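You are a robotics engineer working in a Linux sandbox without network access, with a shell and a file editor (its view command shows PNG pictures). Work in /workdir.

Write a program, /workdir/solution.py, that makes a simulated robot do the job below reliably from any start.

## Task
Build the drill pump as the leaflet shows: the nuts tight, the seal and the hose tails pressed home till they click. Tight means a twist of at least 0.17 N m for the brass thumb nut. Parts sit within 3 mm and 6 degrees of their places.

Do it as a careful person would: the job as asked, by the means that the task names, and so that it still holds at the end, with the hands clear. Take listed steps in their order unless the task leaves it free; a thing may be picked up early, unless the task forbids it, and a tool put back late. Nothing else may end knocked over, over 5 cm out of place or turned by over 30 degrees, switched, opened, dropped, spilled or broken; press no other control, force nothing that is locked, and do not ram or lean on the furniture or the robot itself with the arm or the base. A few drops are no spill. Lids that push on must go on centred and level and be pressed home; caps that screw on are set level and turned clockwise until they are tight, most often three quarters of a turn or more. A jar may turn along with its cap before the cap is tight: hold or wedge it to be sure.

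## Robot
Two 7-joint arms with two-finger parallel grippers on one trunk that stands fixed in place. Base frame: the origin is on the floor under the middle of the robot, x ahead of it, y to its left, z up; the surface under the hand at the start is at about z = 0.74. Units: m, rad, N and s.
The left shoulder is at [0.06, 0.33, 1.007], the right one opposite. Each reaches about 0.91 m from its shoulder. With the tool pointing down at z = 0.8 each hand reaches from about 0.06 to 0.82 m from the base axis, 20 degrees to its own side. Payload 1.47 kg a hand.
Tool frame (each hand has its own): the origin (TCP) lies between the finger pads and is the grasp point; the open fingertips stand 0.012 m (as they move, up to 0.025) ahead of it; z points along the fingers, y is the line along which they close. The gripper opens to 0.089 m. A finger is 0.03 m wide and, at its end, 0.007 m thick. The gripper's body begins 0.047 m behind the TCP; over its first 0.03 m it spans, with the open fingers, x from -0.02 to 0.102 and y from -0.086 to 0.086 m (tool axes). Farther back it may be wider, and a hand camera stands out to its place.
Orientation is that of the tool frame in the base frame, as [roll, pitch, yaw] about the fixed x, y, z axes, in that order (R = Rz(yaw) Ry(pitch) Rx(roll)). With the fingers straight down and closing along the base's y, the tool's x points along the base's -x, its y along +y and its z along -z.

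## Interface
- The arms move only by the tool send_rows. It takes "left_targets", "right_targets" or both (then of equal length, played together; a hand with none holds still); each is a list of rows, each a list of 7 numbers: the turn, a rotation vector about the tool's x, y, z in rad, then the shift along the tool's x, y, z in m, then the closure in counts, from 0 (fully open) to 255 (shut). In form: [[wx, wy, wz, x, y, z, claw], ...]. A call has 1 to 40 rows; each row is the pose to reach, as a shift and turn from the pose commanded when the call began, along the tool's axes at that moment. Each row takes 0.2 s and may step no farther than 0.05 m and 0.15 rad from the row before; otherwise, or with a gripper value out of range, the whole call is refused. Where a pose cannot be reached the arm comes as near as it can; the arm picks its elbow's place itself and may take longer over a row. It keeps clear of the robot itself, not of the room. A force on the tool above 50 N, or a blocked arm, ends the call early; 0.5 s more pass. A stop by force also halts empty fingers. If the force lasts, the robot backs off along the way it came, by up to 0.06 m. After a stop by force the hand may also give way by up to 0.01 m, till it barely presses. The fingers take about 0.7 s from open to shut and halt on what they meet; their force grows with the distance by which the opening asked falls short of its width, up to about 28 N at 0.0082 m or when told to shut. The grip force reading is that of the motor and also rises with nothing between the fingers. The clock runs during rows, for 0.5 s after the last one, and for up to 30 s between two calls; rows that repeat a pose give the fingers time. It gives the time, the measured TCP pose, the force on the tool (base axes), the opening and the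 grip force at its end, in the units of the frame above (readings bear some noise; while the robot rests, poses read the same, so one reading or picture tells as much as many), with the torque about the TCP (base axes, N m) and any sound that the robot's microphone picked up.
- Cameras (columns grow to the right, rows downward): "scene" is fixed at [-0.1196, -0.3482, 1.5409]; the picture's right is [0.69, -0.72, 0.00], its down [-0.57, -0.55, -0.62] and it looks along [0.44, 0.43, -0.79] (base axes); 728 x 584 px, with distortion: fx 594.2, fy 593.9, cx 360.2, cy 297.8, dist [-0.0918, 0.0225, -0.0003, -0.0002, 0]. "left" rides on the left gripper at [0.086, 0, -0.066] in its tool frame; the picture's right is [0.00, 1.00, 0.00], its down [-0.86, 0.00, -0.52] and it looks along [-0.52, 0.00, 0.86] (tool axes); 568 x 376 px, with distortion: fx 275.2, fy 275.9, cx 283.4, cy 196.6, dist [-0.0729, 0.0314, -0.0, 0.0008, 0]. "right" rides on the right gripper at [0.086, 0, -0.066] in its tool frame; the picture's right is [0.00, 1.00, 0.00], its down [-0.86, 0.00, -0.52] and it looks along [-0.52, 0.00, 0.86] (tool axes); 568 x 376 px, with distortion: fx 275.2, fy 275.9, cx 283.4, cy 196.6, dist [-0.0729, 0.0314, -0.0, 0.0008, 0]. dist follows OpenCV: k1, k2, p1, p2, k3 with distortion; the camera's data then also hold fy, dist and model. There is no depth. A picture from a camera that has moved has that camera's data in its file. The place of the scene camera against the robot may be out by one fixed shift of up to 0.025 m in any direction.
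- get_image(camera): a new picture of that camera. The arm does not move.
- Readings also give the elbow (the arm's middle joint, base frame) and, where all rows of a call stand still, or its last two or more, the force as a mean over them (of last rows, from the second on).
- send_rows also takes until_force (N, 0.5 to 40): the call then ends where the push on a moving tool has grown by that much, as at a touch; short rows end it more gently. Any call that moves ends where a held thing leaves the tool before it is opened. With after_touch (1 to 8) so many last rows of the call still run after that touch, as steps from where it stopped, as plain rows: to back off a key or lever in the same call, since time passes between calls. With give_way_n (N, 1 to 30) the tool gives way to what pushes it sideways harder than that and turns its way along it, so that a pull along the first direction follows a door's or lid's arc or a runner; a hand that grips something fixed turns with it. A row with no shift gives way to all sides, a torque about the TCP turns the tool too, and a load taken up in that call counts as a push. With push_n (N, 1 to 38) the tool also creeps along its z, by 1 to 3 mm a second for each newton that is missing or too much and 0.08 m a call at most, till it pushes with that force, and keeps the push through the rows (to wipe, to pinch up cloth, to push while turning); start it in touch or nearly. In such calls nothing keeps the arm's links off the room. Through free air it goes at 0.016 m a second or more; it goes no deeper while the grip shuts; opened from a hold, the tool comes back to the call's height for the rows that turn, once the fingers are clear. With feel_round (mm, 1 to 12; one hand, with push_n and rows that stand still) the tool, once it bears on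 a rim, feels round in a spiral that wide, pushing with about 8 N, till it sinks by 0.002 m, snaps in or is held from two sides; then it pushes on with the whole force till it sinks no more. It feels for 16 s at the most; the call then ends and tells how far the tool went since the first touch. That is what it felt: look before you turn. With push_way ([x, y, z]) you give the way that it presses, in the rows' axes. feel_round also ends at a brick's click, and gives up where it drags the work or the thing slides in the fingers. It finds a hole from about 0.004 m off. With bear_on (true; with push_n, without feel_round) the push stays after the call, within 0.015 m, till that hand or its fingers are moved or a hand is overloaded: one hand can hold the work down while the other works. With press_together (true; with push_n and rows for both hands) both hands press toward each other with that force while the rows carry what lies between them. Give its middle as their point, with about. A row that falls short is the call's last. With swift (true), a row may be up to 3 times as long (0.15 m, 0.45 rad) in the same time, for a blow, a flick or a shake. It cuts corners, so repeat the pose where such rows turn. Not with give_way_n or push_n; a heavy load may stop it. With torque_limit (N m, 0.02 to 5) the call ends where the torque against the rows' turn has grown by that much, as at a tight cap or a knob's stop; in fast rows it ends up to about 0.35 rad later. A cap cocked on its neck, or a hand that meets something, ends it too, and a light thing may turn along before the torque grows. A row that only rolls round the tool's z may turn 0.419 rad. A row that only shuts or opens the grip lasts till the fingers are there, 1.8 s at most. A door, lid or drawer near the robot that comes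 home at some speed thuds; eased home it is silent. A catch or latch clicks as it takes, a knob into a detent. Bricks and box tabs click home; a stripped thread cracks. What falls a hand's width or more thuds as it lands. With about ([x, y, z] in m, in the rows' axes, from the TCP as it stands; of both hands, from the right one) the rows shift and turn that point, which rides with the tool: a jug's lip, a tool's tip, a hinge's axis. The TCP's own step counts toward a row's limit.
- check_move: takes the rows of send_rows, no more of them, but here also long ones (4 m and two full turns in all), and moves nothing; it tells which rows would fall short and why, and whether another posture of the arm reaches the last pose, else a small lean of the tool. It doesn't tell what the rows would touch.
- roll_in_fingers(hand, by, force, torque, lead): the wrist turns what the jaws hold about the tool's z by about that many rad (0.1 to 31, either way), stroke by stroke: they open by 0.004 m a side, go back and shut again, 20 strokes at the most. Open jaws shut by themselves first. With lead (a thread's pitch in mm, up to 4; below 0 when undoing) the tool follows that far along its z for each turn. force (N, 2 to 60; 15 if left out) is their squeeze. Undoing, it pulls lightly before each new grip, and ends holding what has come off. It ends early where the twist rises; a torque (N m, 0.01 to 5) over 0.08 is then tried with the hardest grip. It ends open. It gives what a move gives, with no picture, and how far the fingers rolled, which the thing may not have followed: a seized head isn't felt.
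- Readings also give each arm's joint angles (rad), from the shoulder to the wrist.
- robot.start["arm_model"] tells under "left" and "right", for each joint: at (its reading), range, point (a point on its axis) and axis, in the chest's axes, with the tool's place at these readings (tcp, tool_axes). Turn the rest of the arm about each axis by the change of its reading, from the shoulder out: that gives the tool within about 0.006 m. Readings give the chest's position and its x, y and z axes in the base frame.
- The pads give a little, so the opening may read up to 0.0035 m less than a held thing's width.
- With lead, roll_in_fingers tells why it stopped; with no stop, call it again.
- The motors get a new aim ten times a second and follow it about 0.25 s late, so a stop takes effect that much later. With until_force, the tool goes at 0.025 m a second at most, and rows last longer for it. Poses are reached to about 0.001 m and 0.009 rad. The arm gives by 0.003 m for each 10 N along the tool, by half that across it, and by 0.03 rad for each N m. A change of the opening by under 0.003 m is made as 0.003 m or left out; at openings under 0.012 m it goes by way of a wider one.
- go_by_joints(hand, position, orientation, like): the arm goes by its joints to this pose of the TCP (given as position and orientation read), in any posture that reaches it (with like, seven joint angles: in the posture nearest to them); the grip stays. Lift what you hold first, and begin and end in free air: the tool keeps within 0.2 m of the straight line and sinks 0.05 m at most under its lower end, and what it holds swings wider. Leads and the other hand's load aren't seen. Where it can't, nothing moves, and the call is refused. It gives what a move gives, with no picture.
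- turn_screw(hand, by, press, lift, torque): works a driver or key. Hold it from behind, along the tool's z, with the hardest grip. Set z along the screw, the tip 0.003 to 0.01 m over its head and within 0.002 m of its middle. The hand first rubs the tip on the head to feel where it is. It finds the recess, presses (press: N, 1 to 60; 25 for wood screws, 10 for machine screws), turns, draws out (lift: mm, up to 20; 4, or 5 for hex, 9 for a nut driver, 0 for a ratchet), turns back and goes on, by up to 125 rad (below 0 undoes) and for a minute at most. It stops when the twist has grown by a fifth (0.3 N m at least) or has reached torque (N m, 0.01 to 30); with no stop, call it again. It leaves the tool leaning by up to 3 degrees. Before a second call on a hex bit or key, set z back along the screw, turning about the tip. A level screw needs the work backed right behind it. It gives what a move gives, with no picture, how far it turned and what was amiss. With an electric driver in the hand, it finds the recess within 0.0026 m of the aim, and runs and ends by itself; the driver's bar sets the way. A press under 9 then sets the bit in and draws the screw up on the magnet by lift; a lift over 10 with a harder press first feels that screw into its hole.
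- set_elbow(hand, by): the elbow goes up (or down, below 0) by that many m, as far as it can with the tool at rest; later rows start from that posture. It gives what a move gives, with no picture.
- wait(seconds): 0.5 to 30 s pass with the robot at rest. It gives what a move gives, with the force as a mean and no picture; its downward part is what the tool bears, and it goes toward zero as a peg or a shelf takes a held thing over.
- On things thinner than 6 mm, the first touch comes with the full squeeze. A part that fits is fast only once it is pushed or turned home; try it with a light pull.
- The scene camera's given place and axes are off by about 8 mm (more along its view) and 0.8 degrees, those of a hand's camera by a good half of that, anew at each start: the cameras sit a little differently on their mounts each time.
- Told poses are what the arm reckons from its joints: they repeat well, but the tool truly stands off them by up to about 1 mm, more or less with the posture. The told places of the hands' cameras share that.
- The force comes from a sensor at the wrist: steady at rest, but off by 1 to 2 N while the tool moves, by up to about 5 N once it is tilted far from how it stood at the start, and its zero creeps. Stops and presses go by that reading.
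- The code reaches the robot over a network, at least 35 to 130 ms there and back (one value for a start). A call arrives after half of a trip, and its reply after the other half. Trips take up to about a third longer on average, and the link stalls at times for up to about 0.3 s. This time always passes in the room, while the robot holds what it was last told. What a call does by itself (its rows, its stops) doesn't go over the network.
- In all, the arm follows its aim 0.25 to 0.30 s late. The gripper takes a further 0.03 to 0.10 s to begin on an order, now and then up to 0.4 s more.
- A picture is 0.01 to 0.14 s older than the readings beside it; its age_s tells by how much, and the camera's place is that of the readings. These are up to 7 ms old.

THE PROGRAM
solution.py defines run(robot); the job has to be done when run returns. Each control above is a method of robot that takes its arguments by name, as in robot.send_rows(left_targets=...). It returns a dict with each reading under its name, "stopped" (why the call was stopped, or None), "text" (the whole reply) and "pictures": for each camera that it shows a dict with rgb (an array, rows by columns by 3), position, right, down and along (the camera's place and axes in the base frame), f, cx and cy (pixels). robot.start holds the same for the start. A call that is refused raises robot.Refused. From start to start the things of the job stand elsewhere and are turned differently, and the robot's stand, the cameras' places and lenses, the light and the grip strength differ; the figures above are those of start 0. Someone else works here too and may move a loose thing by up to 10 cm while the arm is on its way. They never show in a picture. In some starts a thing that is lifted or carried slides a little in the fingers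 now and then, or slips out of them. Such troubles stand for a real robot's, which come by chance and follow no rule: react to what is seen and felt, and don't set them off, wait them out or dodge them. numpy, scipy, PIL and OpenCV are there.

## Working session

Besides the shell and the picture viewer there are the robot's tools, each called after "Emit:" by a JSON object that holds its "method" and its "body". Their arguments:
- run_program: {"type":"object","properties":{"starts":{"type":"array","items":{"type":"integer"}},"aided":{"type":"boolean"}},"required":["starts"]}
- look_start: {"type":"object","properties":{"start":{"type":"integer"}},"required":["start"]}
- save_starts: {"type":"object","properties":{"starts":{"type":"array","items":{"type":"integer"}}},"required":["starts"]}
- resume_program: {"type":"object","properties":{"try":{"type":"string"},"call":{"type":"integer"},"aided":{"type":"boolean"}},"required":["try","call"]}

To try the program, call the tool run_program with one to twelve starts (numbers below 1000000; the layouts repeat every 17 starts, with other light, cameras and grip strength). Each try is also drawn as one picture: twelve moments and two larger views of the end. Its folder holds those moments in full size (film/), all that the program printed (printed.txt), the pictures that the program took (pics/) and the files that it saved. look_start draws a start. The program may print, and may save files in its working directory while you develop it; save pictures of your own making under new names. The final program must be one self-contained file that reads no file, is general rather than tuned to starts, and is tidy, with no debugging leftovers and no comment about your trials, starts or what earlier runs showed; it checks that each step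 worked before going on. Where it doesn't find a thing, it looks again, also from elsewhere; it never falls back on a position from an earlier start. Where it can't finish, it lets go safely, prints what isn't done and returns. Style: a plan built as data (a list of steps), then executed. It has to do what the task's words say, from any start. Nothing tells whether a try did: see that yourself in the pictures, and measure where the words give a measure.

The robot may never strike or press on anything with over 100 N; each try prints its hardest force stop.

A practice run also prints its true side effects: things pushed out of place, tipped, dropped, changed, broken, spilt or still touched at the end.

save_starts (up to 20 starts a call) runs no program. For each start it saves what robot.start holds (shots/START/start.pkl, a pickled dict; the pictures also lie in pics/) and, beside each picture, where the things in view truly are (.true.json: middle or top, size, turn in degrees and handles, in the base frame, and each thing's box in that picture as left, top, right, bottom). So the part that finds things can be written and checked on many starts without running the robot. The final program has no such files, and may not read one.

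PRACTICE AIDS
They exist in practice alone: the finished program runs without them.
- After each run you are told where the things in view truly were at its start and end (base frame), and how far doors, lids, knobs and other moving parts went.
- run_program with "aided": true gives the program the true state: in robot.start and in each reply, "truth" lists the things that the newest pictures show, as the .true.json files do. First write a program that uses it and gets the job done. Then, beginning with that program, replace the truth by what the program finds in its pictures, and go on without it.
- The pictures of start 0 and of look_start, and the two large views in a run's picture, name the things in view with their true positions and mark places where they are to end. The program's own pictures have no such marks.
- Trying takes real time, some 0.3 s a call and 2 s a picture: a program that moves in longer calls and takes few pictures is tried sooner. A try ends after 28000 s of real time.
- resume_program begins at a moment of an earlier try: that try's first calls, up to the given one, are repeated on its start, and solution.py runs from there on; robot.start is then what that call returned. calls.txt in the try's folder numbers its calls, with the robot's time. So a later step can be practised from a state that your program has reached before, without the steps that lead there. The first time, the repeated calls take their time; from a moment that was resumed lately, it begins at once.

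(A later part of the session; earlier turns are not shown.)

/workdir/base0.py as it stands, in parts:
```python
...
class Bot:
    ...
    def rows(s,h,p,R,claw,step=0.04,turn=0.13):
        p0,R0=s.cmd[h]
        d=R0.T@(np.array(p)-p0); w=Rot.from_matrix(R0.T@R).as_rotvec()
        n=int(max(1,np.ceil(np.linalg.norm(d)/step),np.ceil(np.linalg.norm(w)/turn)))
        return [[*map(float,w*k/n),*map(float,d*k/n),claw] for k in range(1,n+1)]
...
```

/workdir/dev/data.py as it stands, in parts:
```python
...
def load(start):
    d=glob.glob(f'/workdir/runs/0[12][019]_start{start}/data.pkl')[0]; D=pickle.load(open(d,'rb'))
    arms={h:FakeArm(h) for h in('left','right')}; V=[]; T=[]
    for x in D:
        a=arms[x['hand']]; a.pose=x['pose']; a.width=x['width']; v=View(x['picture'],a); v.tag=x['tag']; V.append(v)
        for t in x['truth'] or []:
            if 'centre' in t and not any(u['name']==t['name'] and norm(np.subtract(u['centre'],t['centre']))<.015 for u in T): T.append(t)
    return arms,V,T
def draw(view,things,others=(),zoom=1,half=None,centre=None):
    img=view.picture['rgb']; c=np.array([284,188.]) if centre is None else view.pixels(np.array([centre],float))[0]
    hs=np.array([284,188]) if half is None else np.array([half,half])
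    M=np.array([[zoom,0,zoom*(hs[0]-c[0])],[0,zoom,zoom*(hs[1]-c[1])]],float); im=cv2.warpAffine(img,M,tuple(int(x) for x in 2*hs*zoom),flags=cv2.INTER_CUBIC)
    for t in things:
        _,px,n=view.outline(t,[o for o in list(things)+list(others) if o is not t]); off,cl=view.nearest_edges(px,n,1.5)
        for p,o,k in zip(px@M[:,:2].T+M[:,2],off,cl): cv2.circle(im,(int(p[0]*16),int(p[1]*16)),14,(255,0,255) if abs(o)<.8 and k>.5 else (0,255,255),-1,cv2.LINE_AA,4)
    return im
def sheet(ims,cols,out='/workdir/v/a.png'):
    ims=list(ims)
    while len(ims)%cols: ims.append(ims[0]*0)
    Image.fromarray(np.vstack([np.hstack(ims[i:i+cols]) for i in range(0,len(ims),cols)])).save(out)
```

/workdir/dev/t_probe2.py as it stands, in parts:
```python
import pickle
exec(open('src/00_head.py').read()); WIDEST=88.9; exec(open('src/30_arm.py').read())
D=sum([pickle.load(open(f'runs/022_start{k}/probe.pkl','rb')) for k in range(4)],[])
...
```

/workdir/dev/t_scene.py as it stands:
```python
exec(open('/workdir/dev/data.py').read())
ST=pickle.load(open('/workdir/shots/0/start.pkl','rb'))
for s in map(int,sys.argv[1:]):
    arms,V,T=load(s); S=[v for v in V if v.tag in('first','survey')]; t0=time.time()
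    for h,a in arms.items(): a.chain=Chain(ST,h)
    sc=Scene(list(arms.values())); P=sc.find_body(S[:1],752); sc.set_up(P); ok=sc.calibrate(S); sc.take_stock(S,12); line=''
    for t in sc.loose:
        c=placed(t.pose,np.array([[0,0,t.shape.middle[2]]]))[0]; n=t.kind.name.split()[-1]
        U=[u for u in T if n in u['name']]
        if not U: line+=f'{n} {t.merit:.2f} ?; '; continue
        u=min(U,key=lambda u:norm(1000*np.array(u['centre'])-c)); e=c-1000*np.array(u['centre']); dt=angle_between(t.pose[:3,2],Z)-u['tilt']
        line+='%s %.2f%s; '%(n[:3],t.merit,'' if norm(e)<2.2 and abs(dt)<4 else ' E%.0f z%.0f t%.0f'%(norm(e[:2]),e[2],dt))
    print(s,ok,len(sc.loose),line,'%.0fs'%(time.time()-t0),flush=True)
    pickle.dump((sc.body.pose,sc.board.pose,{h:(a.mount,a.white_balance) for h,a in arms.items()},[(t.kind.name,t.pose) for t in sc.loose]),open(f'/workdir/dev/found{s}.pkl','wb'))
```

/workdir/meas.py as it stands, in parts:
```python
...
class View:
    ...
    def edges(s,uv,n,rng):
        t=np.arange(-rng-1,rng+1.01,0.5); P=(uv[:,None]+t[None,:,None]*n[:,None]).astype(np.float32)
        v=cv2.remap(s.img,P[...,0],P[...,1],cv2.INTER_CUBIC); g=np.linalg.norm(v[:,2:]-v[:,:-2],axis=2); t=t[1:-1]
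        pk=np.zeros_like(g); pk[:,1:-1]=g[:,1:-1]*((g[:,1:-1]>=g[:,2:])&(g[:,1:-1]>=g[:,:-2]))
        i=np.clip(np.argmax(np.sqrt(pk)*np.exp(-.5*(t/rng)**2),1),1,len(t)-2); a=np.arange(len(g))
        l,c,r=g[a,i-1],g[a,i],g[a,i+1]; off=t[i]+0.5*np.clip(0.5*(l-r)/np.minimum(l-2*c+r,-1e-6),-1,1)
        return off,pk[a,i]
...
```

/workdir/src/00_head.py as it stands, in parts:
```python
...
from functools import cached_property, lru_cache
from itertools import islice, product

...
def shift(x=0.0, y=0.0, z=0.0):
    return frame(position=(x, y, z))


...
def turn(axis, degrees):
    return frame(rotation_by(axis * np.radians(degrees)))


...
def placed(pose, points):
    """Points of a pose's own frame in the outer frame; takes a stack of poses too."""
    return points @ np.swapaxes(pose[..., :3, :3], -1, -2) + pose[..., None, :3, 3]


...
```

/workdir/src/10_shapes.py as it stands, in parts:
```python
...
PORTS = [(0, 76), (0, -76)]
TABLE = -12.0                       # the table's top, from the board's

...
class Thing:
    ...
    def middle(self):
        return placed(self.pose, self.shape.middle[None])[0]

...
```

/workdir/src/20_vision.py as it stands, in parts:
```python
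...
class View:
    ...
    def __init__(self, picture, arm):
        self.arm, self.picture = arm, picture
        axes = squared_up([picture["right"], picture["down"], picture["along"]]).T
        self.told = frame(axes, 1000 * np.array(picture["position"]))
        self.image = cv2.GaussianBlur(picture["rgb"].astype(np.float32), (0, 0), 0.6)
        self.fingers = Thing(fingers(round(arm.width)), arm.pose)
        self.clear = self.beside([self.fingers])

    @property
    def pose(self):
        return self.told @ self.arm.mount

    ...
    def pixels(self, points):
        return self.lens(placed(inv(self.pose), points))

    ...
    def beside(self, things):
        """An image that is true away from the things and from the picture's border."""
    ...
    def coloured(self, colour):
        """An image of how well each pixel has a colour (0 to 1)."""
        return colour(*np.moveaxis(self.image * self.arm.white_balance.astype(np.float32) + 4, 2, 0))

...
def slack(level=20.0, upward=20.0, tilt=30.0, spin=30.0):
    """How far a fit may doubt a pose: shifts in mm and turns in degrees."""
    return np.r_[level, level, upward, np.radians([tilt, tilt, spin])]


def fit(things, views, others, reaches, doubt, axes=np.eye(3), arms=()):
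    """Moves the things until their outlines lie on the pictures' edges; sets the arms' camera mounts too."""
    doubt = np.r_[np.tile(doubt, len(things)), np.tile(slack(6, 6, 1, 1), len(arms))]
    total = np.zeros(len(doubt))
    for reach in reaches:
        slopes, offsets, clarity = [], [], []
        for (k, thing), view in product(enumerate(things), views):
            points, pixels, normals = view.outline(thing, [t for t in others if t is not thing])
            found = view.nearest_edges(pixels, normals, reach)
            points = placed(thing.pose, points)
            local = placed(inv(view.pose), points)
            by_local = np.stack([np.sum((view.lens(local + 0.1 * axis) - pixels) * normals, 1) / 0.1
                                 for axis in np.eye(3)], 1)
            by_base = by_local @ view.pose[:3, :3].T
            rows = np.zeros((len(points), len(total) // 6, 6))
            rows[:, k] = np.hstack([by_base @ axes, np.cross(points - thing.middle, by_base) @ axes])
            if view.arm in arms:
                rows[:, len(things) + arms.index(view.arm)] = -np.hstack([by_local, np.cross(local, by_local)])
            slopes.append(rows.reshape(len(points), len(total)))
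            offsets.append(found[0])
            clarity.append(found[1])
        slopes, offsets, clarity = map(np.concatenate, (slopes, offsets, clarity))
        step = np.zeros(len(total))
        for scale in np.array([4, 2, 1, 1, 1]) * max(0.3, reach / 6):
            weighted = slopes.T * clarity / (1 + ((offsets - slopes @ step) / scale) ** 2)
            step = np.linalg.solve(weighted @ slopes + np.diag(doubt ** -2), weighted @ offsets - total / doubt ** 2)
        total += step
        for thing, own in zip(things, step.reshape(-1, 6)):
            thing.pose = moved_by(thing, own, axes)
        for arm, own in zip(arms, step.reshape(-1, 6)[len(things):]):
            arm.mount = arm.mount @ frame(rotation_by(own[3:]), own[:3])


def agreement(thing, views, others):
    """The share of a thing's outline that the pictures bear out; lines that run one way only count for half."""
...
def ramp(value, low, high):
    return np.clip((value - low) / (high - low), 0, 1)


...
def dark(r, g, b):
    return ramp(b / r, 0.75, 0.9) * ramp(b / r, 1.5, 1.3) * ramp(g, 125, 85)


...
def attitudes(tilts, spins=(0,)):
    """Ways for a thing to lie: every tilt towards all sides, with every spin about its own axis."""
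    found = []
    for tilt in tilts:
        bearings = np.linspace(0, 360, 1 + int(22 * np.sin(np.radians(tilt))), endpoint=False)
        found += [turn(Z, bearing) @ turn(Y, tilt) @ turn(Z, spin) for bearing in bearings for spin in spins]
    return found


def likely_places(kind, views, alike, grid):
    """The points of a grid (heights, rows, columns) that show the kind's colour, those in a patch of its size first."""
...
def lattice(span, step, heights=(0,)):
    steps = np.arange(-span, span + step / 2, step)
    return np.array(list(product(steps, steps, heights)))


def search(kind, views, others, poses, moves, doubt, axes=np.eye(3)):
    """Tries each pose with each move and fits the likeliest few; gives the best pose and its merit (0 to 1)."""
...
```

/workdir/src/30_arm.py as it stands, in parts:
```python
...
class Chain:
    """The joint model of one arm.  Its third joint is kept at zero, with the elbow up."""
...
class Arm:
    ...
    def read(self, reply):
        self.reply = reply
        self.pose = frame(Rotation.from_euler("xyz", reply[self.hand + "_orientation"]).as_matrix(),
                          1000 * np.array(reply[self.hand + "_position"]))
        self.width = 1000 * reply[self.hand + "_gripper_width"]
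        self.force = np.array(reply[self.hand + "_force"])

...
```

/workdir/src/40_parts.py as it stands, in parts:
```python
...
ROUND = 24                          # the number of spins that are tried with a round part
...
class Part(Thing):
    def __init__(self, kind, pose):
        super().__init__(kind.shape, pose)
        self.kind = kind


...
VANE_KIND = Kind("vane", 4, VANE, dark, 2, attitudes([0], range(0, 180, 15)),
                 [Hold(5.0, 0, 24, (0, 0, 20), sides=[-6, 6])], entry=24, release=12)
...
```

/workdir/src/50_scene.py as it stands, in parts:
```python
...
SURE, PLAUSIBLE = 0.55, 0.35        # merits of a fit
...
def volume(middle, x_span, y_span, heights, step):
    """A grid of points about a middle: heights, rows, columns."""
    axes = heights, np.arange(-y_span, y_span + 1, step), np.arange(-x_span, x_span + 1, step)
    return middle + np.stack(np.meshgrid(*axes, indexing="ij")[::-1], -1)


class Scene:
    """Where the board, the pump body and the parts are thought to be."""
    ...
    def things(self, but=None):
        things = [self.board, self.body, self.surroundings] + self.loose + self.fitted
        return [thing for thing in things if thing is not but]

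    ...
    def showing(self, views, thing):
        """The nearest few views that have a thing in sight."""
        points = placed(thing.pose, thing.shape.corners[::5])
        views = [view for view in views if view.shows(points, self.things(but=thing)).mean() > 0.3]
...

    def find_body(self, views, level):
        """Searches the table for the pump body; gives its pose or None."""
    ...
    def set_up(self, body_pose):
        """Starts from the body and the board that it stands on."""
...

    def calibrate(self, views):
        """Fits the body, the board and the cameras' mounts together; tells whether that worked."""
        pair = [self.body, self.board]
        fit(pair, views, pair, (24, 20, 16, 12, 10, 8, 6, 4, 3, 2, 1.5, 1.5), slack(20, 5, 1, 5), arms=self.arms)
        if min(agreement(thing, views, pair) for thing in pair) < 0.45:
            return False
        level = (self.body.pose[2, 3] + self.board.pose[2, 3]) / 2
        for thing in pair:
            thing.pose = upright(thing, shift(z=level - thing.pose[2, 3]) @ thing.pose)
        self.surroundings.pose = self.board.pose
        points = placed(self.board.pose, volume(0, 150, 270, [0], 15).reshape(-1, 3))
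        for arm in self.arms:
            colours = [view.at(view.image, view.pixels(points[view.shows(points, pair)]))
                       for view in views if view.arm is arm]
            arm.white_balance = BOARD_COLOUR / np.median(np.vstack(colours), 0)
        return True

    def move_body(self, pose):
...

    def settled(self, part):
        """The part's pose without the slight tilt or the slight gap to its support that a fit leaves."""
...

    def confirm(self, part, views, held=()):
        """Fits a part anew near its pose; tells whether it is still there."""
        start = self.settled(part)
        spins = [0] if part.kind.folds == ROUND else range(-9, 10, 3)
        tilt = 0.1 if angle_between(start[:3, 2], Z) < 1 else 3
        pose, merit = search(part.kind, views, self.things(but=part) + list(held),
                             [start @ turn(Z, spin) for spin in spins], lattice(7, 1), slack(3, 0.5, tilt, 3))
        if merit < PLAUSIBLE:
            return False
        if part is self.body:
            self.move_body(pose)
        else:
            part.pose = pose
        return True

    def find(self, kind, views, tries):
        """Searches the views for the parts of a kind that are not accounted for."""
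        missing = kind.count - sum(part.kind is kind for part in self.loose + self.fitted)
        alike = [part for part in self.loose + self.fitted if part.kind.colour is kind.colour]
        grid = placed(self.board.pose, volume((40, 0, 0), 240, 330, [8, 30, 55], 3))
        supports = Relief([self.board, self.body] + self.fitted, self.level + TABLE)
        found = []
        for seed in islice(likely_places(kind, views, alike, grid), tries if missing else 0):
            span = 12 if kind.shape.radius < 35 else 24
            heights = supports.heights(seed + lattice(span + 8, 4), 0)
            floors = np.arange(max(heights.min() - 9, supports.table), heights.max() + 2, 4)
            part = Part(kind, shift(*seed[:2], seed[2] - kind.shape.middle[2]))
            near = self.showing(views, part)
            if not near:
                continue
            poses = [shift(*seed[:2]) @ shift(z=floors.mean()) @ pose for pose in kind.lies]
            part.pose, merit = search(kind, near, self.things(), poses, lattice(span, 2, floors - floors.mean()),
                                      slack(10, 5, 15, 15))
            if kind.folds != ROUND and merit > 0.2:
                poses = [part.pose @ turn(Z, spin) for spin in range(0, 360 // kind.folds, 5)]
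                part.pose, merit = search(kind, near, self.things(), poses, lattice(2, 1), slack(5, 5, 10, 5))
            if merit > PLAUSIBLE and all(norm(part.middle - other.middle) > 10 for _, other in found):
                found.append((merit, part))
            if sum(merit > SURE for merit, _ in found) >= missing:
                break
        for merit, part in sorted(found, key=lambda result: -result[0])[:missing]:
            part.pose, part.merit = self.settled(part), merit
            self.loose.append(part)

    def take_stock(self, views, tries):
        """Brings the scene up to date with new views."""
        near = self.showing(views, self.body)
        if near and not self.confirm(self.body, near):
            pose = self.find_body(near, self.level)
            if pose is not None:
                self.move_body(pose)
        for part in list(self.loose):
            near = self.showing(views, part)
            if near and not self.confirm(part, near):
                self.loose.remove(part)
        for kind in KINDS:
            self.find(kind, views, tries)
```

```bash
cd /workdir && cat >> dev/data.py <<'E'
ST=pickle.load(open('/workdir/shots/0/start.pkl','rb'))
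def scene_of(s,loose=True):
    arms,V,T=load(s); b,bo,m,L=pickle.load(open(f'/workdir/dev/found{s}.pkl','rb'))
    for h,a in arms.items(): a.chain=Chain(ST,h); a.mount,a.white_balance=m[h]; a.side=1 if h=='left' else -1
    sc=Scene(list(arms.values())); sc.set_up(b); sc.board.pose=sc.surroundings.pose=bo
    if loose: sc.loose=[Part([k for k in KINDS if k.name==n][0],p) for n,p in L]
    return sc,V,T
E
cat > dev/t_b.py <<'E'
exec(open('/workdir/dev/data.py').read())
ims=[]
for s,kind in ((28,ROTOR_KIND),(28,VANE_KIND),(32,VANE_KIND)):
    sc,V,T=scene_of(s,False); S=[v for v in V if v.tag in('first','survey')]
    grid = placed(sc.board.pose, volume((40, 0, 0), 240, 330, [8, 30, 55], 3))
    print([np.round(p-sc.board.pose[:3,3]).tolist() for p in islice(likely_places(kind,S,[],grid),12)])
    c=sc.board.pose[:3,3]+([-15,150,40] if kind is ROTOR_KIND else [-100,180,16])
    for v in S[:6]:
        ims.append(draw(v,[],zoom=2,half=70,centre=c))
    for v in S[:6]:
        p=v.picture['rgb']; v.picture['rgb']=np.uint8(255*np.dstack([v.coloured(kind.colour)]*3)); ims.append(draw(v,[],zoom=2,half=70,centre=c)); v.picture['rgb']=p
    print([np.round(v.at(v.image*v.arm.white_balance,v.pixels(sc.board.pose[:3,3][None]+[-100,160,18]))[0]).tolist() for v in S[:6]])
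sheet(ims,6)
E
python dev/t_b.py
```

```text
[[-14.0, 156.0, 8.0], [-20.0, -264.0, 8.0], [-128.0, -45.0, 8.0], [-92.0, -222.0, 8.0], [-29.0, 111.0, 55.0], [-26.0, -330.0, 55.0], [-41.0, 195.0, 8.0], [19.0, 120.0, 55.0], [-146.0, -330.0, 55.0], [-5.0, -219.0, 30.0], [13.0, 195.0, 8.0], [-2.0, 72.0, 55.0]]
[[70.0, 60.0, 58.0], [29.0, 25.0, 22.0], [89.0, 81.0, 83.0], [104.0, 93.0, 92.0], [39.0, 34.0, 31.0], [34.0, 25.0, 18.0]]
[[-170.0, 204.0, 8.0], [-68.0, 330.0, 8.0], [-56.0, 318.0, 8.0], [280.0, -66.0, 55.0], [73.0, -297.0, 30.0], [226.0, -291.0, 8.0], [-173.0, -192.0, 8.0], [271.0, -108.0, 55.0], [64.0, -282.0, 55.0], [91.0, -300.0, 30.0], [-44.0, 306.0, 30.0], [208.0, -327.0, 30.0]]
[[70.0, 60.0, 58.0], [29.0, 25.0, 22.0], [89.0, 81.0, 83.0], [104.0, 93.0, 92.0], [39.0, 34.0, 31.0], [34.0, 25.0, 18.0]]
[[-6.0, 270.0, 8.0], [-64.0, 321.0, 8.0], [-172.0, 305.0, 30.0], [-198.0, -322.0, 8.0], [-133.0, 308.0, 55.0], [-52.0, 306.0, 30.0], [-183.0, -313.0, 55.0], [-166.0, -301.0, 30.0], [-172.0, 323.0, 30.0], [-184.0, -235.0, 55.0], [194.0, 316.0, 8.0], [-202.0, 317.0, 8.0]]
[[85.0, 72.0, 65.0], [22.0, 19.0, 17.0], [63.0, 55.0, 52.0], [146.0, 132.0, 131.0], [51.0, 44.0, 39.0], [84.0, 75.0, 76.0]]
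```

View /workdir/v/a.png

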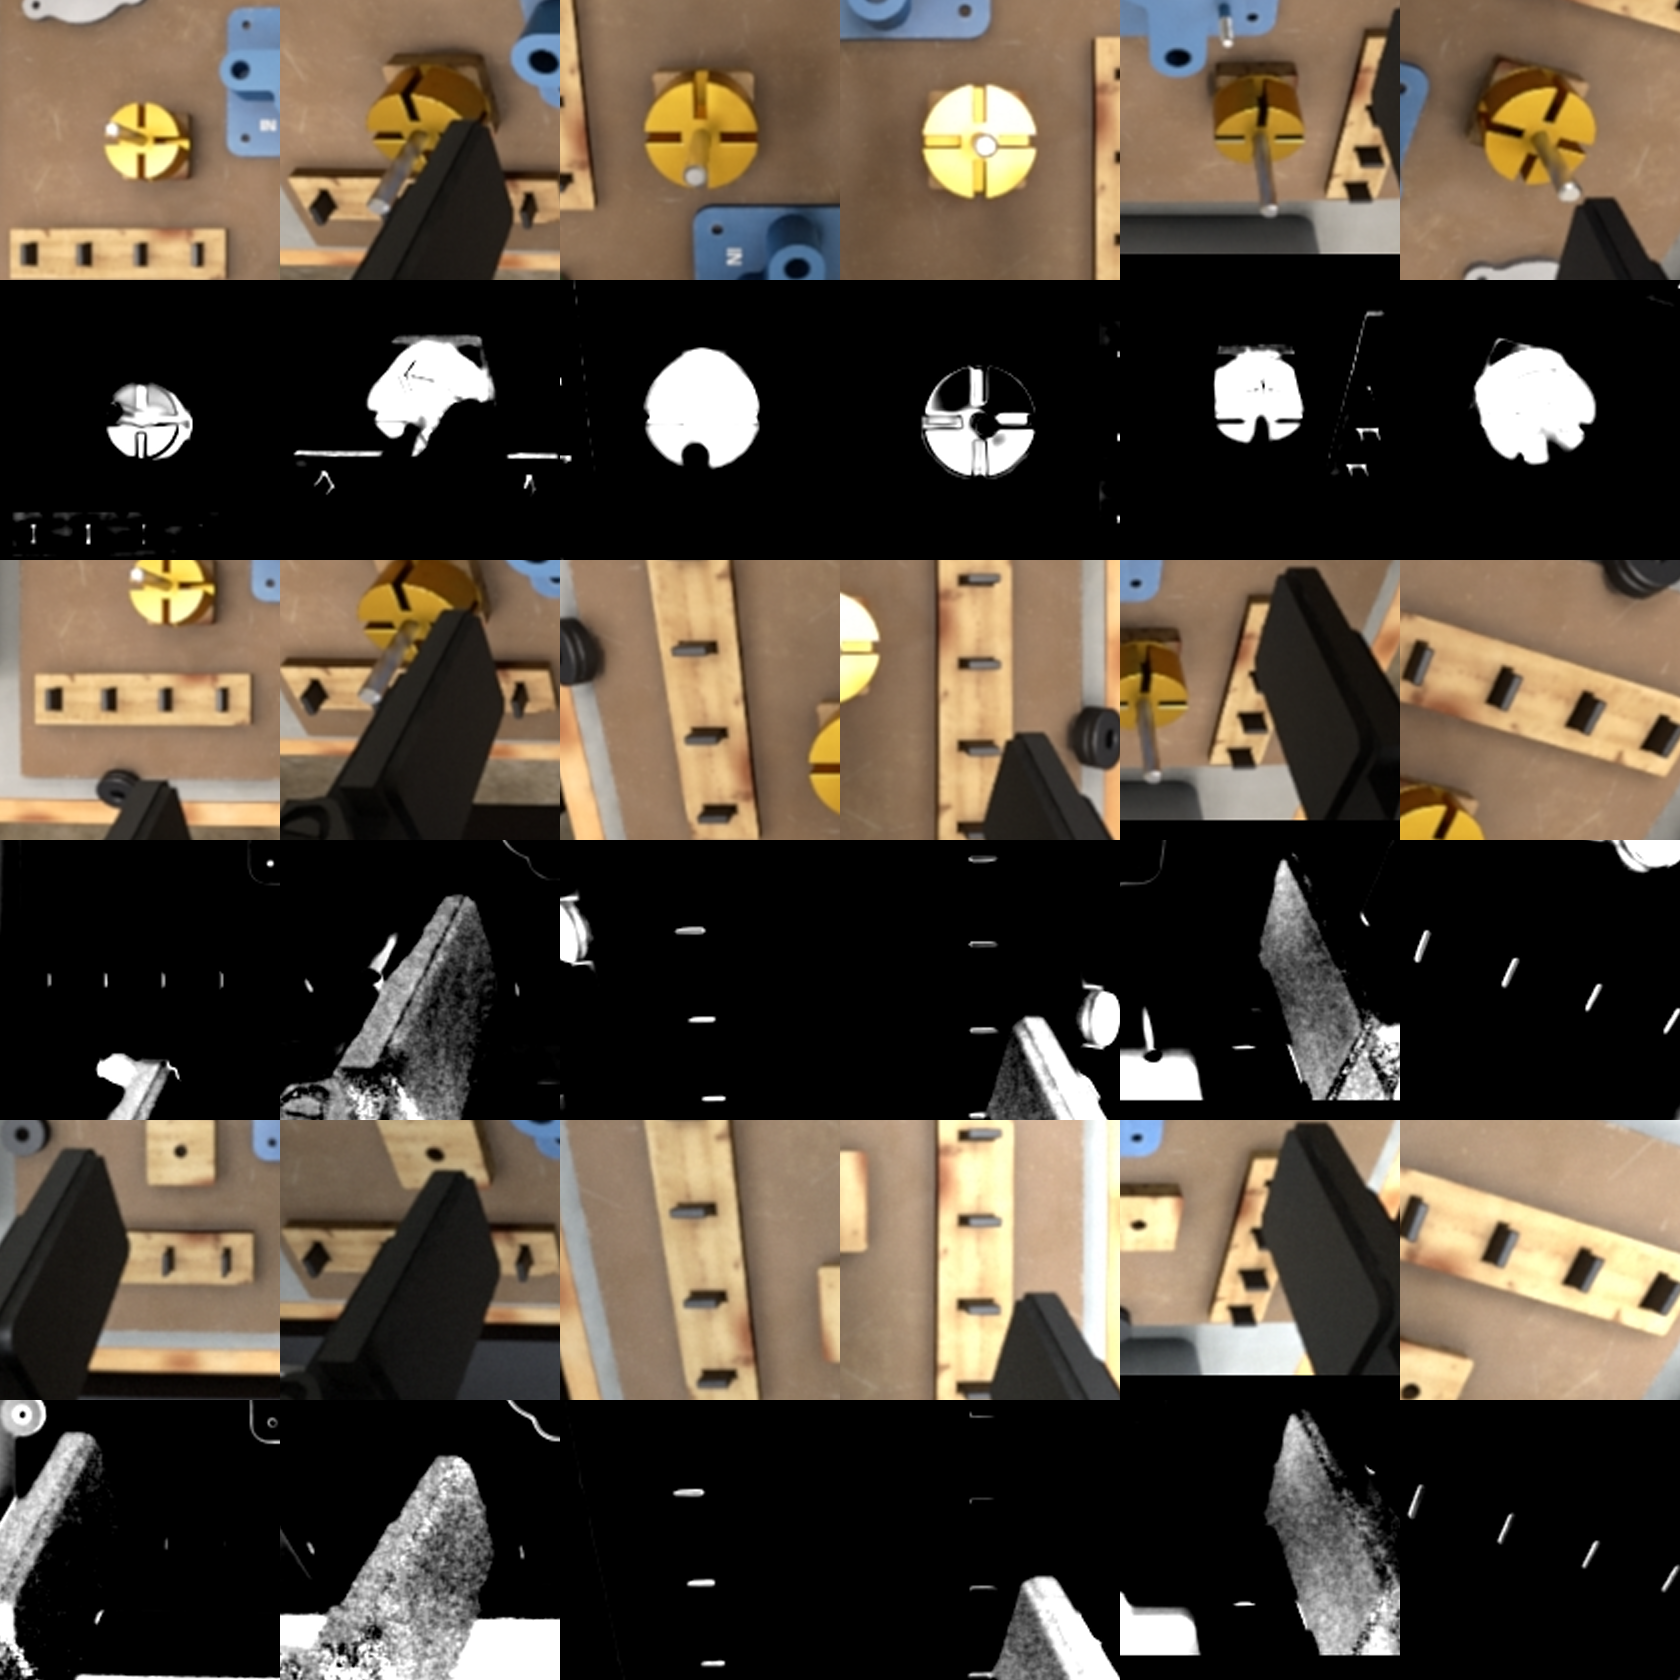

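```bash
cd /workdir && python - <<'E'
s=open('src/20_vision.py').read()
s=s.replace("return ramp(b / r, 0.75, 0.9) * ramp(b / r, 1.5, 1.3) * ramp(g, 125, 85)","return np.maximum(ramp(b / r, 0.75, 0.9) * ramp(g, 125, 85), ramp(g, 55, 35)) * ramp(b / r, 1.5, 1.3)")
open('src/20_vision.py','w').write(s)
s=open('src/50_scene.py').read()
s=s.replace("part = Part(kind, shift(*seed[:2], seed[2] - kind.shape.middle[2]))","part = Part(kind, shift(*seed[:2], np.median(heights)))")
s=s.replace('''        found = []
        for seed in islice(likely_places(kind, views, alike, grid), tries if missing else 0):
''','''        seeds = chain(placed(self.board.pose, RACK) if kind is VANE_KIND else [],
                      likely_places(kind, views, alike, grid))
        found = []
        for seed in islice(seeds, tries if missing else 0):
''')
s=s.replace('''            if merit > PLAUSIBLE and all(norm(part.middle - other.middle) > 10 for _, other in found):
                found.append((merit, part))
            if sum(merit > SURE for merit, _ in found) >= missing:
                break
        for merit, part in sorted(found, key=lambda result: -result[0])[:missing]:
            part.pose, part.merit = self.settled(part), merit
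            self.loose.append(part)
''','''            if part.merit > PLAUSIBLE and all(norm(part.middle - other.middle) > 10 for other in found + alike):
                found.append(part)
            if sum(part.merit > SURE for part in found) >= missing:
                break
        for part in sorted(found, key=lambda part: -part.merit)[:missing]:
            part.pose = self.settled(part)
            self.loose.append(part)
''')
s=s.replace('''            part.pose, merit = search(kind, near, self.things(), poses, lattice(span, 2, floors - floors.mean()),
                                      slack(10, 5, 15, 15))
            if kind.folds != ROUND and merit > 0.2:''','''            part.pose, part.merit = search(kind, near, self.things(), poses,
                                           lattice(span, 2, floors - floors.mean()), slack(10, 5, 15, 15))
            if kind.folds != ROUND and part.merit > 0.2:''').replace("part.pose, merit = search(kind, near, self.things(), poses, lattice(2, 1), slack(5, 5, 10, 5))","part.pose, part.merit = search(kind, near, self.things(), poses, lattice(2, 1), slack(5, 5, 10, 5))")
s=s.replace("if near and not self.confirm(part, near):\n                self.loose","if near and not (part.merit > SURE and self.confirm(part, near)):\n                self.loose")
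open('src/50_scene.py','w').write(s)
s=open('src/40_parts.py').read()
s=s.replace("        self.kind = kind\n","        self.kind, self.merit = kind, 0.0\n")
open('src/40_parts.py','w').write(s)
s=open('src/10_shapes.py').read()
s=s.replace('''TABLE = -12.0''','''RACK = np.array([(-100, y, 18) for y in (115, 160, 205, 250)])      # its slots, on the board
TABLE = -12.0''')
open('src/10_shapes.py','w').write(s)
s=open('src/00_head.py').read()
s=s.replace("import islice","import chain, islice")
open('src/00_head.py','w').write(s)
E
sed -i "s/c=placed(t.pose,np.array(\[\[0,0,t.shape.middle\[2\]\]\]))\[0\]/c=t.middle if t.kind.folds!=3 else placed(t.pose,np.array([[0,0,t.shape.middle[2]]]))[0]/; s/if norm(e)<2.2 and/if norm(e)<(2.2 if t.kind.folds!=3 else 9.5) and/" dev/t_scene.py
export OMP_NUM_THREADS=1; python dev/t_scene.py 18 19 20 21 22 23 24 25 26 > /tmp/a 2>&1 & python dev/t_scene.py 27 28 29 30 31 32 33 34 >/tmp/b 2>&1; wait; cat /tmp/a /tmp/b
```

```text
18 True 13 rot 0.68; cov 0.65; gas 0.78; sea 0.68; tai 0.68; tai 0.65; nut 0.79; nut 0.75; nut 0.65; van 0.66; van 0.64; van 0.55; van 0.42 E1 z5 t0;  16s
19 True 13 rot 0.71; cov 0.76; gas 0.74; sea 0.71; tai 0.72; tai 0.69; nut 0.75; nut 0.73; nut 0.61; van 0.65; van 0.64; van 0.58; van 0.49 E1 z4 t0;  16s
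20 True 13 rot 0.73; cov 0.69; gas 0.70; sea 0.69 E2 z-0 t0; tai 0.63; tai 0.63; nut 0.85; nut 0.80; nut 0.67; van 0.64 E2 z-1 t0; van 0.63 E3 z-1 t0; van 0.60; van 0.43 E417 z-13 t0;  16s
21 True 13 rot 0.69; cov 0.71; gas 0.78; sea 0.73; tai 0.66; tai 0.65; nut 0.79; nut 0.78; nut 0.71; van 0.67; van 0.60; van 0.59 E1 z1 t8; van 0.51 E2 z0 t10;  16s
22 True 13 rot 0.73; cov 0.74; gas 0.78; sea 0.71; tai 0.70; tai 0.65; nut 0.80; nut 0.78; nut 0.75; van 0.61; van 0.57; van 0.50; van 0.40 E1 z6 t0;  18s
23 True 13 rot 0.78 E2 z0 t0; cov 0.65; gas 0.67; sea 0.63 E3 z0 t0; tai 0.68; tai 0.68; nut 0.81; nut 0.75; nut 0.62; van 0.64 E3 z-0 t0; van 0.59 E3 z-0 t0; van 0.55 E2 z-0 t0; van 0.48 E2 z4 t0;  16s
24 True 13 rot 0.68; cov 0.68; gas 0.71; sea 0.51; tai 0.67; tai 0.63; nut 0.77; nut 0.75; nut 0.73; van 0.64; van 0.62; van 0.62; van 0.59;  19s
25 True 13 rot 0.79; cov 0.66; gas 0.65; sea 0.73; tai 0.56; tai 0.56; nut 0.77; nut 0.76; nut 0.74; van 0.57; van 0.55; van 0.47 E453 z-8 t12; van 0.46 E1 z4 t0;  22s
26 True 13 rot 0.75; cov 0.71; gas 0.74; sea 0.67; tai 0.65; tai 0.62; nut 0.72; nut 0.69; nut 0.68; van 0.64; van 0.61; van 0.58; van 0.56;  14s
27 True 13 rot 0.71; cov 0.76; gas 0.64; sea 0.80 E2 z1 t0; tai 0.67; tai 0.60; nut 0.78; nut 0.71 E2 z1 t-0; nut 0.65; van 0.66; van 0.64 E2 z0 t0; van 0.62 E3 z0 t0; van 0.45 E2 z3 t0;  15s
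28 True 13 rot 0.81; cov 0.70; gas 0.75; sea 0.63; tai 0.71; tai 0.65; nut 0.81; nut 0.80; nut 0.80; van 0.64; van 0.63; van 0.60; van 0.60 E1 z-1 t9;  14s
29 True 13 rot 0.71 E2 z1 t0; cov 0.63; gas 0.71; sea 0.72; tai 0.69; tai 0.66; nut 0.83; nut 0.80; nut 0.79; van 0.62; van 0.61; van 0.54 E3 z-1 t8; van 0.48 E3 z3 t0;  18s
30 True 13 rot 0.72; cov 0.72; gas 0.77; sea 0.77; tai 0.68; tai 0.64; nut 0.80; nut 0.79; nut 0.65; van 0.65; van 0.65; van 0.57 E2 z-0 t7; van 0.42;  19s
31 True 13 rot 0.82; cov 0.84; gas 0.77; sea 0.81; tai 0.70; tai 0.65; nut 0.82; nut 0.80; nut 0.78; van 0.68; van 0.66; van 0.63; van 0.47 E1 z3 t0;  17s
32 True 13 rot 0.46; cov 0.48; gas 0.61; sea 0.59 E2 z1 t0; tai 0.58; tai 0.46 E3 z-3 t8; nut 0.72; nut 0.68; nut 0.48; van 0.48; van 0.47 E4 z-2 t11; van 0.44 E2 z5 t0; van 0.44 E2 z1 t0;  57s
33 True 13 rot 0.75; cov 0.66; gas 0.66; sea 0.66; tai 0.66; tai 0.65; nut 0.80; nut 0.76; nut 0.71; van 0.67; van 0.61; van 0.61; van 0.53;  17s
34 True 13 rot 0.72; cov 0.65; gas 0.65; sea 0.62; tai 0.66; tai 0.60; nut 0.73 E2 z1 t-1; nut 0.58; nut 0.50 E4 z-3 t-58; van 0.60; van 0.59; van 0.58; van 0.48 E2 z3 t0;  21s
```

```bash
cd /workdir && python - <<'E'
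s=open('src/50_scene.py').read()
s=s.replace('''        seeds = chain(placed(self.board.pose, RACK) if kind is VANE_KIND else [],
                      likely_places(kind, views, alike, grid))
        found = []
        for seed in islice(seeds, tries if missing else 0):
''','''        found = []
        for seed in islice(likely_places(kind, views, alike, grid), tries if missing else 0):
''')
s=s.replace('''        for kind in KINDS:
            self.find(kind, views, tries)
''','''        for slot in RACK:
            vane = Part(VANE_KIND, self.board.pose @ slot)
            near = self.showing(views, vane)
            if near and self.missing(VANE_KIND) and self.is_new(vane, self.loose) and self.confirm(vane, near):
                self.loose.append(vane)
        for kind in KINDS:
            self.find(kind, views, tries)
''')
s=s.replace('''        missing = kind.count - sum(part.kind is kind for part in self.loose + self.fitted)
''','''        missing = self.missing(kind)
''')
s=s.replace('''    def find(self, kind''','''    def missing(self, kind):
        return kind.count - sum(part.kind is kind for part in self.loose + self.fitted)

    @staticmethod
    def is_new(part, known):
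        return all(norm(part.middle - other.middle) > 10 for other in known)

    def find(self, kind''')
s=s.replace("all(norm(part.middle - other.middle) > 10 for other in found + alike)","self.is_new(part, found + alike)")
s=s.replace('''        pose, merit = search(part.kind, views, self.things(but=part) + list(held),
                             [start @ turn(Z, spin) for spin in spins], lattice(7, 1), slack(3, 0.5, tilt, 3))
        if merit < PLAUSIBLE:''','''        pose, part.merit = search(part.kind, views, self.things(but=part) + list(held),
                                  [start @ turn(Z, spin) for spin in spins], lattice(7, 1), slack(3, 0.5, tilt, 3))
        if part.merit < PLAUSIBLE:''')
open('src/50_scene.py','w').write(s)
s=open('src/10_shapes.py').read()
s=s.replace("RACK = np.array([(-100, y, 18) for y in (115, 160, 205, 250)])      # its slots, on the board","RACK = [shift(-100, y) for y in (115, 160, 205, 250)]        # the slots of the vanes' rack, on the board")
open('src/10_shapes.py','w').write(s)
s=open('src/00_head.py').read()
s=s.replace("import chain, islice","import islice")
open('src/00_head.py','w').write(s)
E
cat > dev/t_b.py <<'E'
exec(open('/workdir/dev/data.py').read())
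sc,V,T=scene_of(32); S=[v for v in V if v.tag in('first','survey')]
for v in S: print(v.arm.hand,round(agreement(sc.body,[v],sc.things()),2),round(agreement(sc.board,[v],sc.things()),2),v.picture.get('age_s'))
sheet([draw(v,[sc.body,sc.board]+sc.loose,zoom=2,half=188) for v in (S[1],S[3],S[6],S[8])],2)
E
python dev/t_b.py
```

```text
left 0.78 0.81 0.029
left 0.62 0.67 0.022
left 0.76 0.7 0.03
left 0.48 0.49 0.018
left 0.71 0.45 0.024
left 0.72 0.57 0.032
right 0.31 0.44 0.032
right 0.36 0.37 0.02
right 0.39 0.72 0.032
right 0.62 0.67 0.014
right 0.36 0.42 0.019
```

View /workdir/v/a.png

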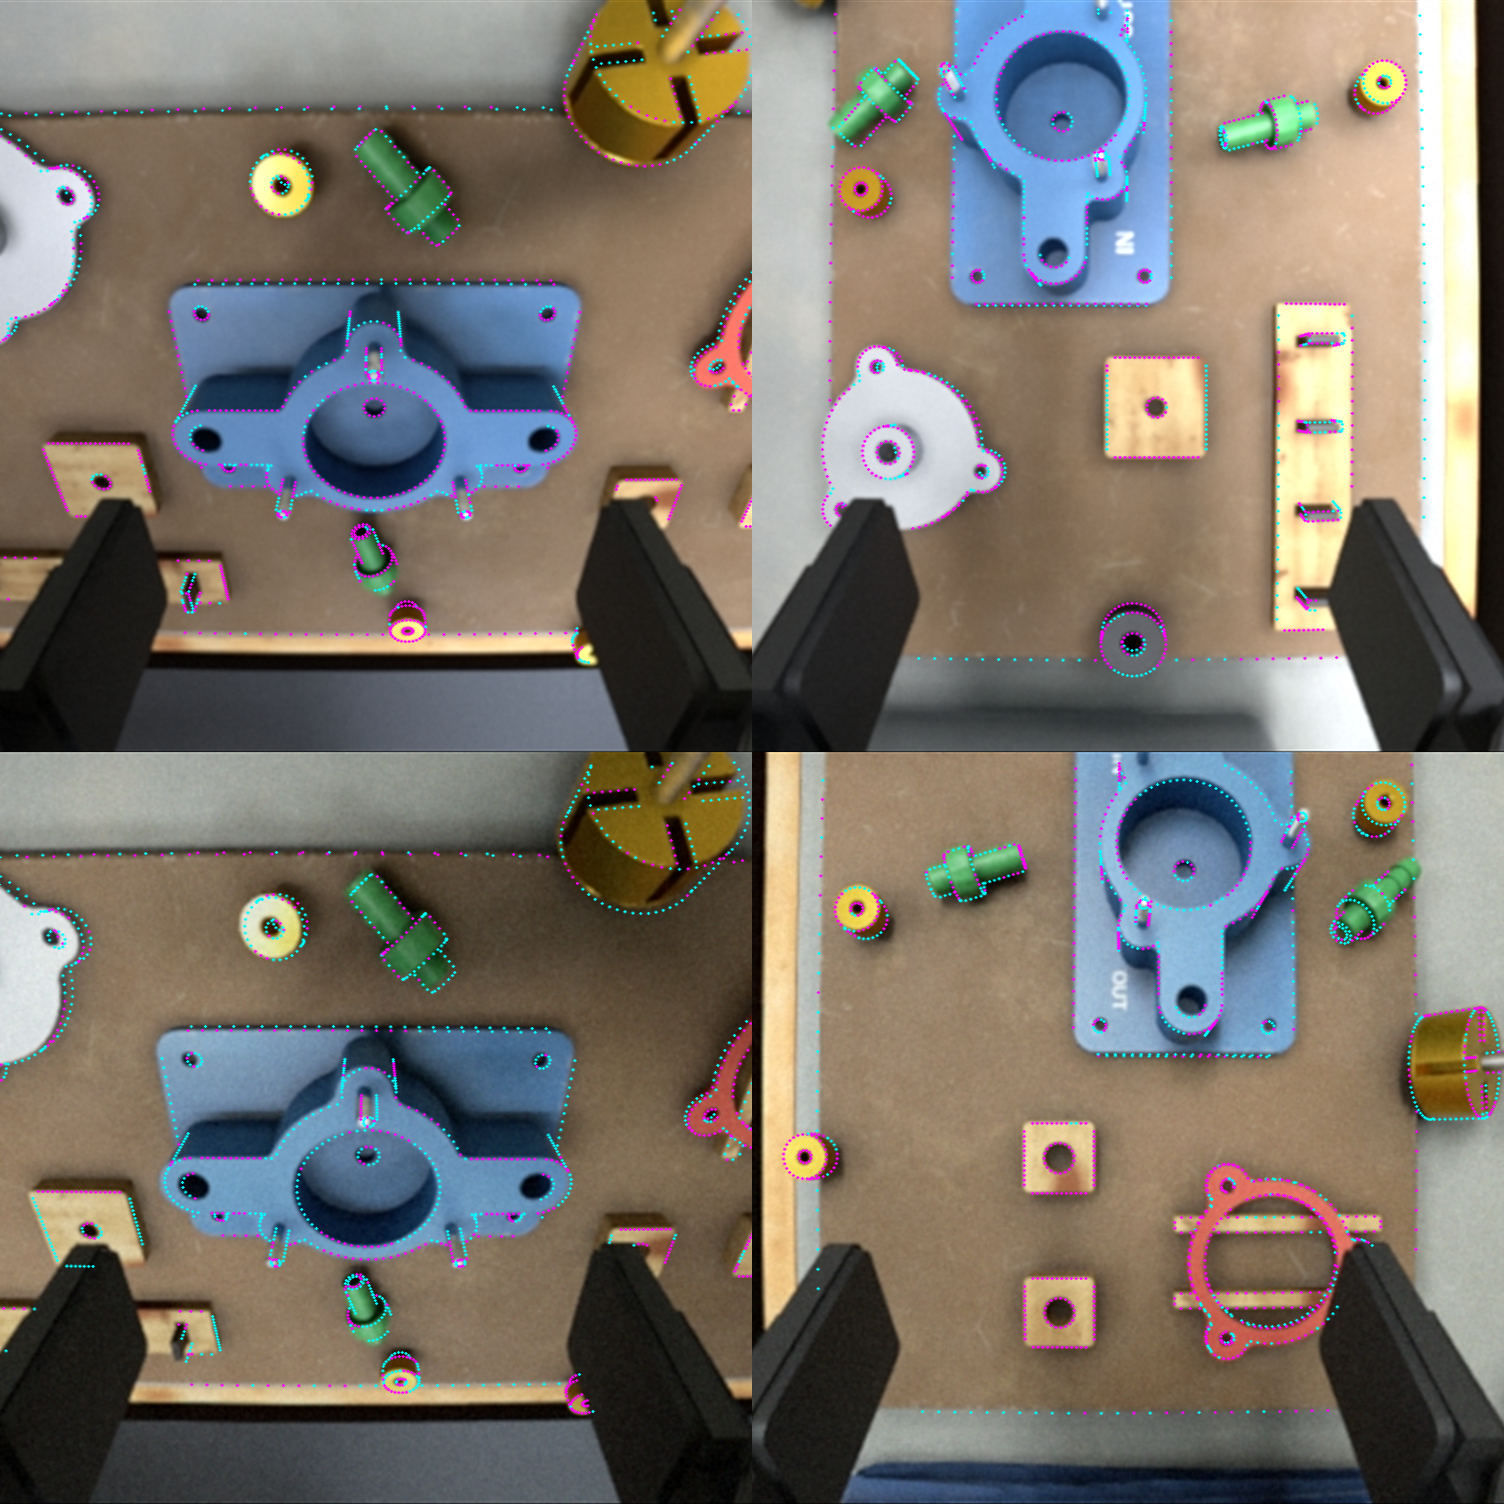

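```bash
cd /workdir && python - <<'E'
s=open('src/20_vision.py').read()
s=s.replace('''        self.clear = self.beside([self.fingers])
''','''        self.mount = np.eye(4)          # what the arm was off by in this posture
        self.clear = self.beside([self.fingers])
''').replace("return self.told @ self.arm.mount","return self.told @ self.arm.mount @ self.mount")
s=s.replace('''def fit(things, views, others, reaches, doubt, axes=np.eye(3), arms=()):
    """Moves the things until their outlines lie on the pictures' edges; sets the arms' camera mounts too."""
    doubt = np.r_[np.tile(doubt, len(things)), np.tile(slack(6, 6, 1, 1), len(arms))]''','''def fit(things, views, others, reaches, doubt, axes=np.eye(3), cameras=(), camera_doubt=slack(6, 6, 1, 1)):
    """Moves the things, and the mounts of some arms or views, until the outlines lie on the pictures' edges."""
    doubt = np.r_[np.tile(doubt, len(things)), np.tile(camera_doubt, len(cameras))]''')
s=s.replace('''            if view.arm in arms:
                rows[:, len(things) + arms.index(view.arm)] = -np.hstack([by_local, np.cross(local, by_local)])
''','''            for place, camera in enumerate(cameras, len(things)):
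                if camera in (view, view.arm):
                    rows[:, place] = -np.hstack([by_local, np.cross(local, by_local)])
''').replace('''        for arm, own in zip(arms, step.reshape(-1, 6)[len(things):]):
            arm.mount = arm.mount @''','''        for camera, own in zip(cameras, step.reshape(-1, 6)[len(things):]):
            camera.mount = camera.mount @''')
open('src/20_vision.py','w').write(s)
s=open('src/50_scene.py').read()
s=s.replace("slack(20, 5, 1, 5), arms=self.arms)","slack(20, 5, 1, 5), cameras=self.arms)")
s=s.replace('''        near = self.showing(views, self.body)
        if near and not self.confirm(self.body, near):
            pose = self.find_body(near, self.level)
            if pose is not None:
                self.move_body(pose)
''','''        near = self.showing(views, self.body)
        if near and not self.confirm(self.body, near):
            pose = self.find_body(near, self.level)
            if pose is not None:
                self.move_body(pose)
        for view in views:
            fit([self.body, self.board], [view], self.things(), (5, 4, 3, 2, 1.5), slack(*[1e-4] * 4),
                cameras=[view], camera_doubt=slack(0.7, 0.7, 0.1, 0.1))
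''')
open('src/50_scene.py','w').write(s)
E
export OMP_NUM_THREADS=1; python dev/t_scene.py 18 19 20 21 22 23 24 25 26 > /tmp/a 2>&1 & python dev/t_scene.py 27 28 29 30 31 32 33 34 >/tmp/b 2>&1; wait; cat /tmp/a /tmp/b
```

```text
18 True 13 van 0.58; van 0.54; van 0.56; van 0.54; rot 0.69; cov 0.81; gas 0.78; sea 0.74; tai 0.68; tai 0.63; nut 0.78; nut 0.76; nut 0.63;  15s
19 True 13 van 0.62; van 0.56; van 0.56; van 0.59; rot 0.74; cov 0.75; gas 0.77; sea 0.72; tai 0.74; tai 0.70; nut 0.81; nut 0.77; nut 0.63;  14s
20 True 13 van 0.58; van 0.56; van 0.51; van 0.49 E2 z-1 t0; rot 0.72; cov 0.75; gas 0.78; sea 0.72; tai 0.65; tai 0.63; nut 0.85; nut 0.80; nut 0.80;  15s
21 True 13 van 0.60; van 0.58; van 0.52; van 0.54; rot 0.77; cov 0.76; gas 0.78; sea 0.74; tai 0.69; tai 0.65; nut 0.83; nut 0.80; nut 0.72;  14s
22 True 13 van 0.57; van 0.50; van 0.51; van 0.55; rot 0.72; cov 0.73; gas 0.78; sea 0.71; tai 0.71; tai 0.64; nut 0.80; nut 0.76; nut 0.76;  15s
23 True 13 van 0.59; van 0.56; van 0.54 E2 z-0 t0; van 0.60 E2 z-0 t0; rot 0.79; cov 0.70; gas 0.78; sea 0.72 E2 z0 t0; tai 0.68; tai 0.68; nut 0.82; nut 0.80; nut 0.77;  13s
24 True 13 van 0.65; van 0.59; van 0.59; van 0.60; rot 0.81; cov 0.80; gas 0.78; sea 0.66; tai 0.70; tai 0.66; nut 0.80; nut 0.78; nut 0.76;  13s
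25 True 13 van 0.59; van 0.55; van 0.58; van 0.53; rot 0.78; cov 0.77; gas 0.56 E4 z-5 t14; sea 0.76; tai 0.64; tai 0.64; nut 0.79; nut 0.78; nut 0.72;  14s
26 True 13 van 0.57; van 0.54; van 0.54; van 0.50; rot 0.72; cov 0.75; gas 0.78; sea 0.72; tai 0.67; tai 0.65; nut 0.78; nut 0.77; nut 0.73;  12s
27 True 13 van 0.61; van 0.53; van 0.52 E2 z0 t0; van 0.52; rot 0.76; cov 0.78; gas 0.78; sea 0.80 E2 z1 t0; tai 0.68; tai 0.67; nut 0.82; nut 0.79; nut 0.73 E2 z1 t-1;  15s
28 True 13 van 0.60; van 0.56; van 0.52; van 0.60; rot 0.80; cov 0.78; gas 0.76; sea 0.62; tai 0.71; tai 0.65; nut 0.82; nut 0.82; nut 0.80;  15s
29 True 13 van 0.61; van 0.56; van 0.50; van 0.55; rot 0.79; cov 0.73; gas 0.77; sea 0.75; tai 0.70; tai 0.67 E2 z0 t-0; nut 0.83; nut 0.82; nut 0.80;  17s
30 True 13 van 0.58; van 0.57; van 0.51; van 0.55; rot 0.81; cov 0.75; gas 0.77; sea 0.78; tai 0.67; tai 0.62; nut 0.81; nut 0.80; nut 0.66;  17s
31 True 13 van 0.61; van 0.58; van 0.52; van 0.57; rot 0.81; cov 0.84; gas 0.78; sea 0.82; tai 0.70; tai 0.65; nut 0.81; nut 0.81; nut 0.80;  14s
32 True 13 van 0.54 E2 z1 t0; van 0.45; van 0.47; van 0.52 E2 z0 t0; rot 0.65; cov 0.75; gas 0.73; sea 0.68 E3 z1 t0; tai 0.66; tai 0.60; nut 0.79 E2 z1 t0; nut 0.75; nut 0.74;  13s
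33 True 13 van 0.58; van 0.58; van 0.58; van 0.57; rot 0.80; cov 0.80; gas 0.78; sea 0.73; tai 0.66; tai 0.66; nut 0.80; nut 0.79; nut 0.79;  13s
34 True 13 van 0.60; van 0.59; van 0.53; van 0.55 E2 z0 t0; rot 0.76; cov 0.79; gas 0.78; sea 0.76; tai 0.68; tai 0.67; nut 0.80; nut 0.79; nut 0.65 E3 z1 t-1;  14s
```

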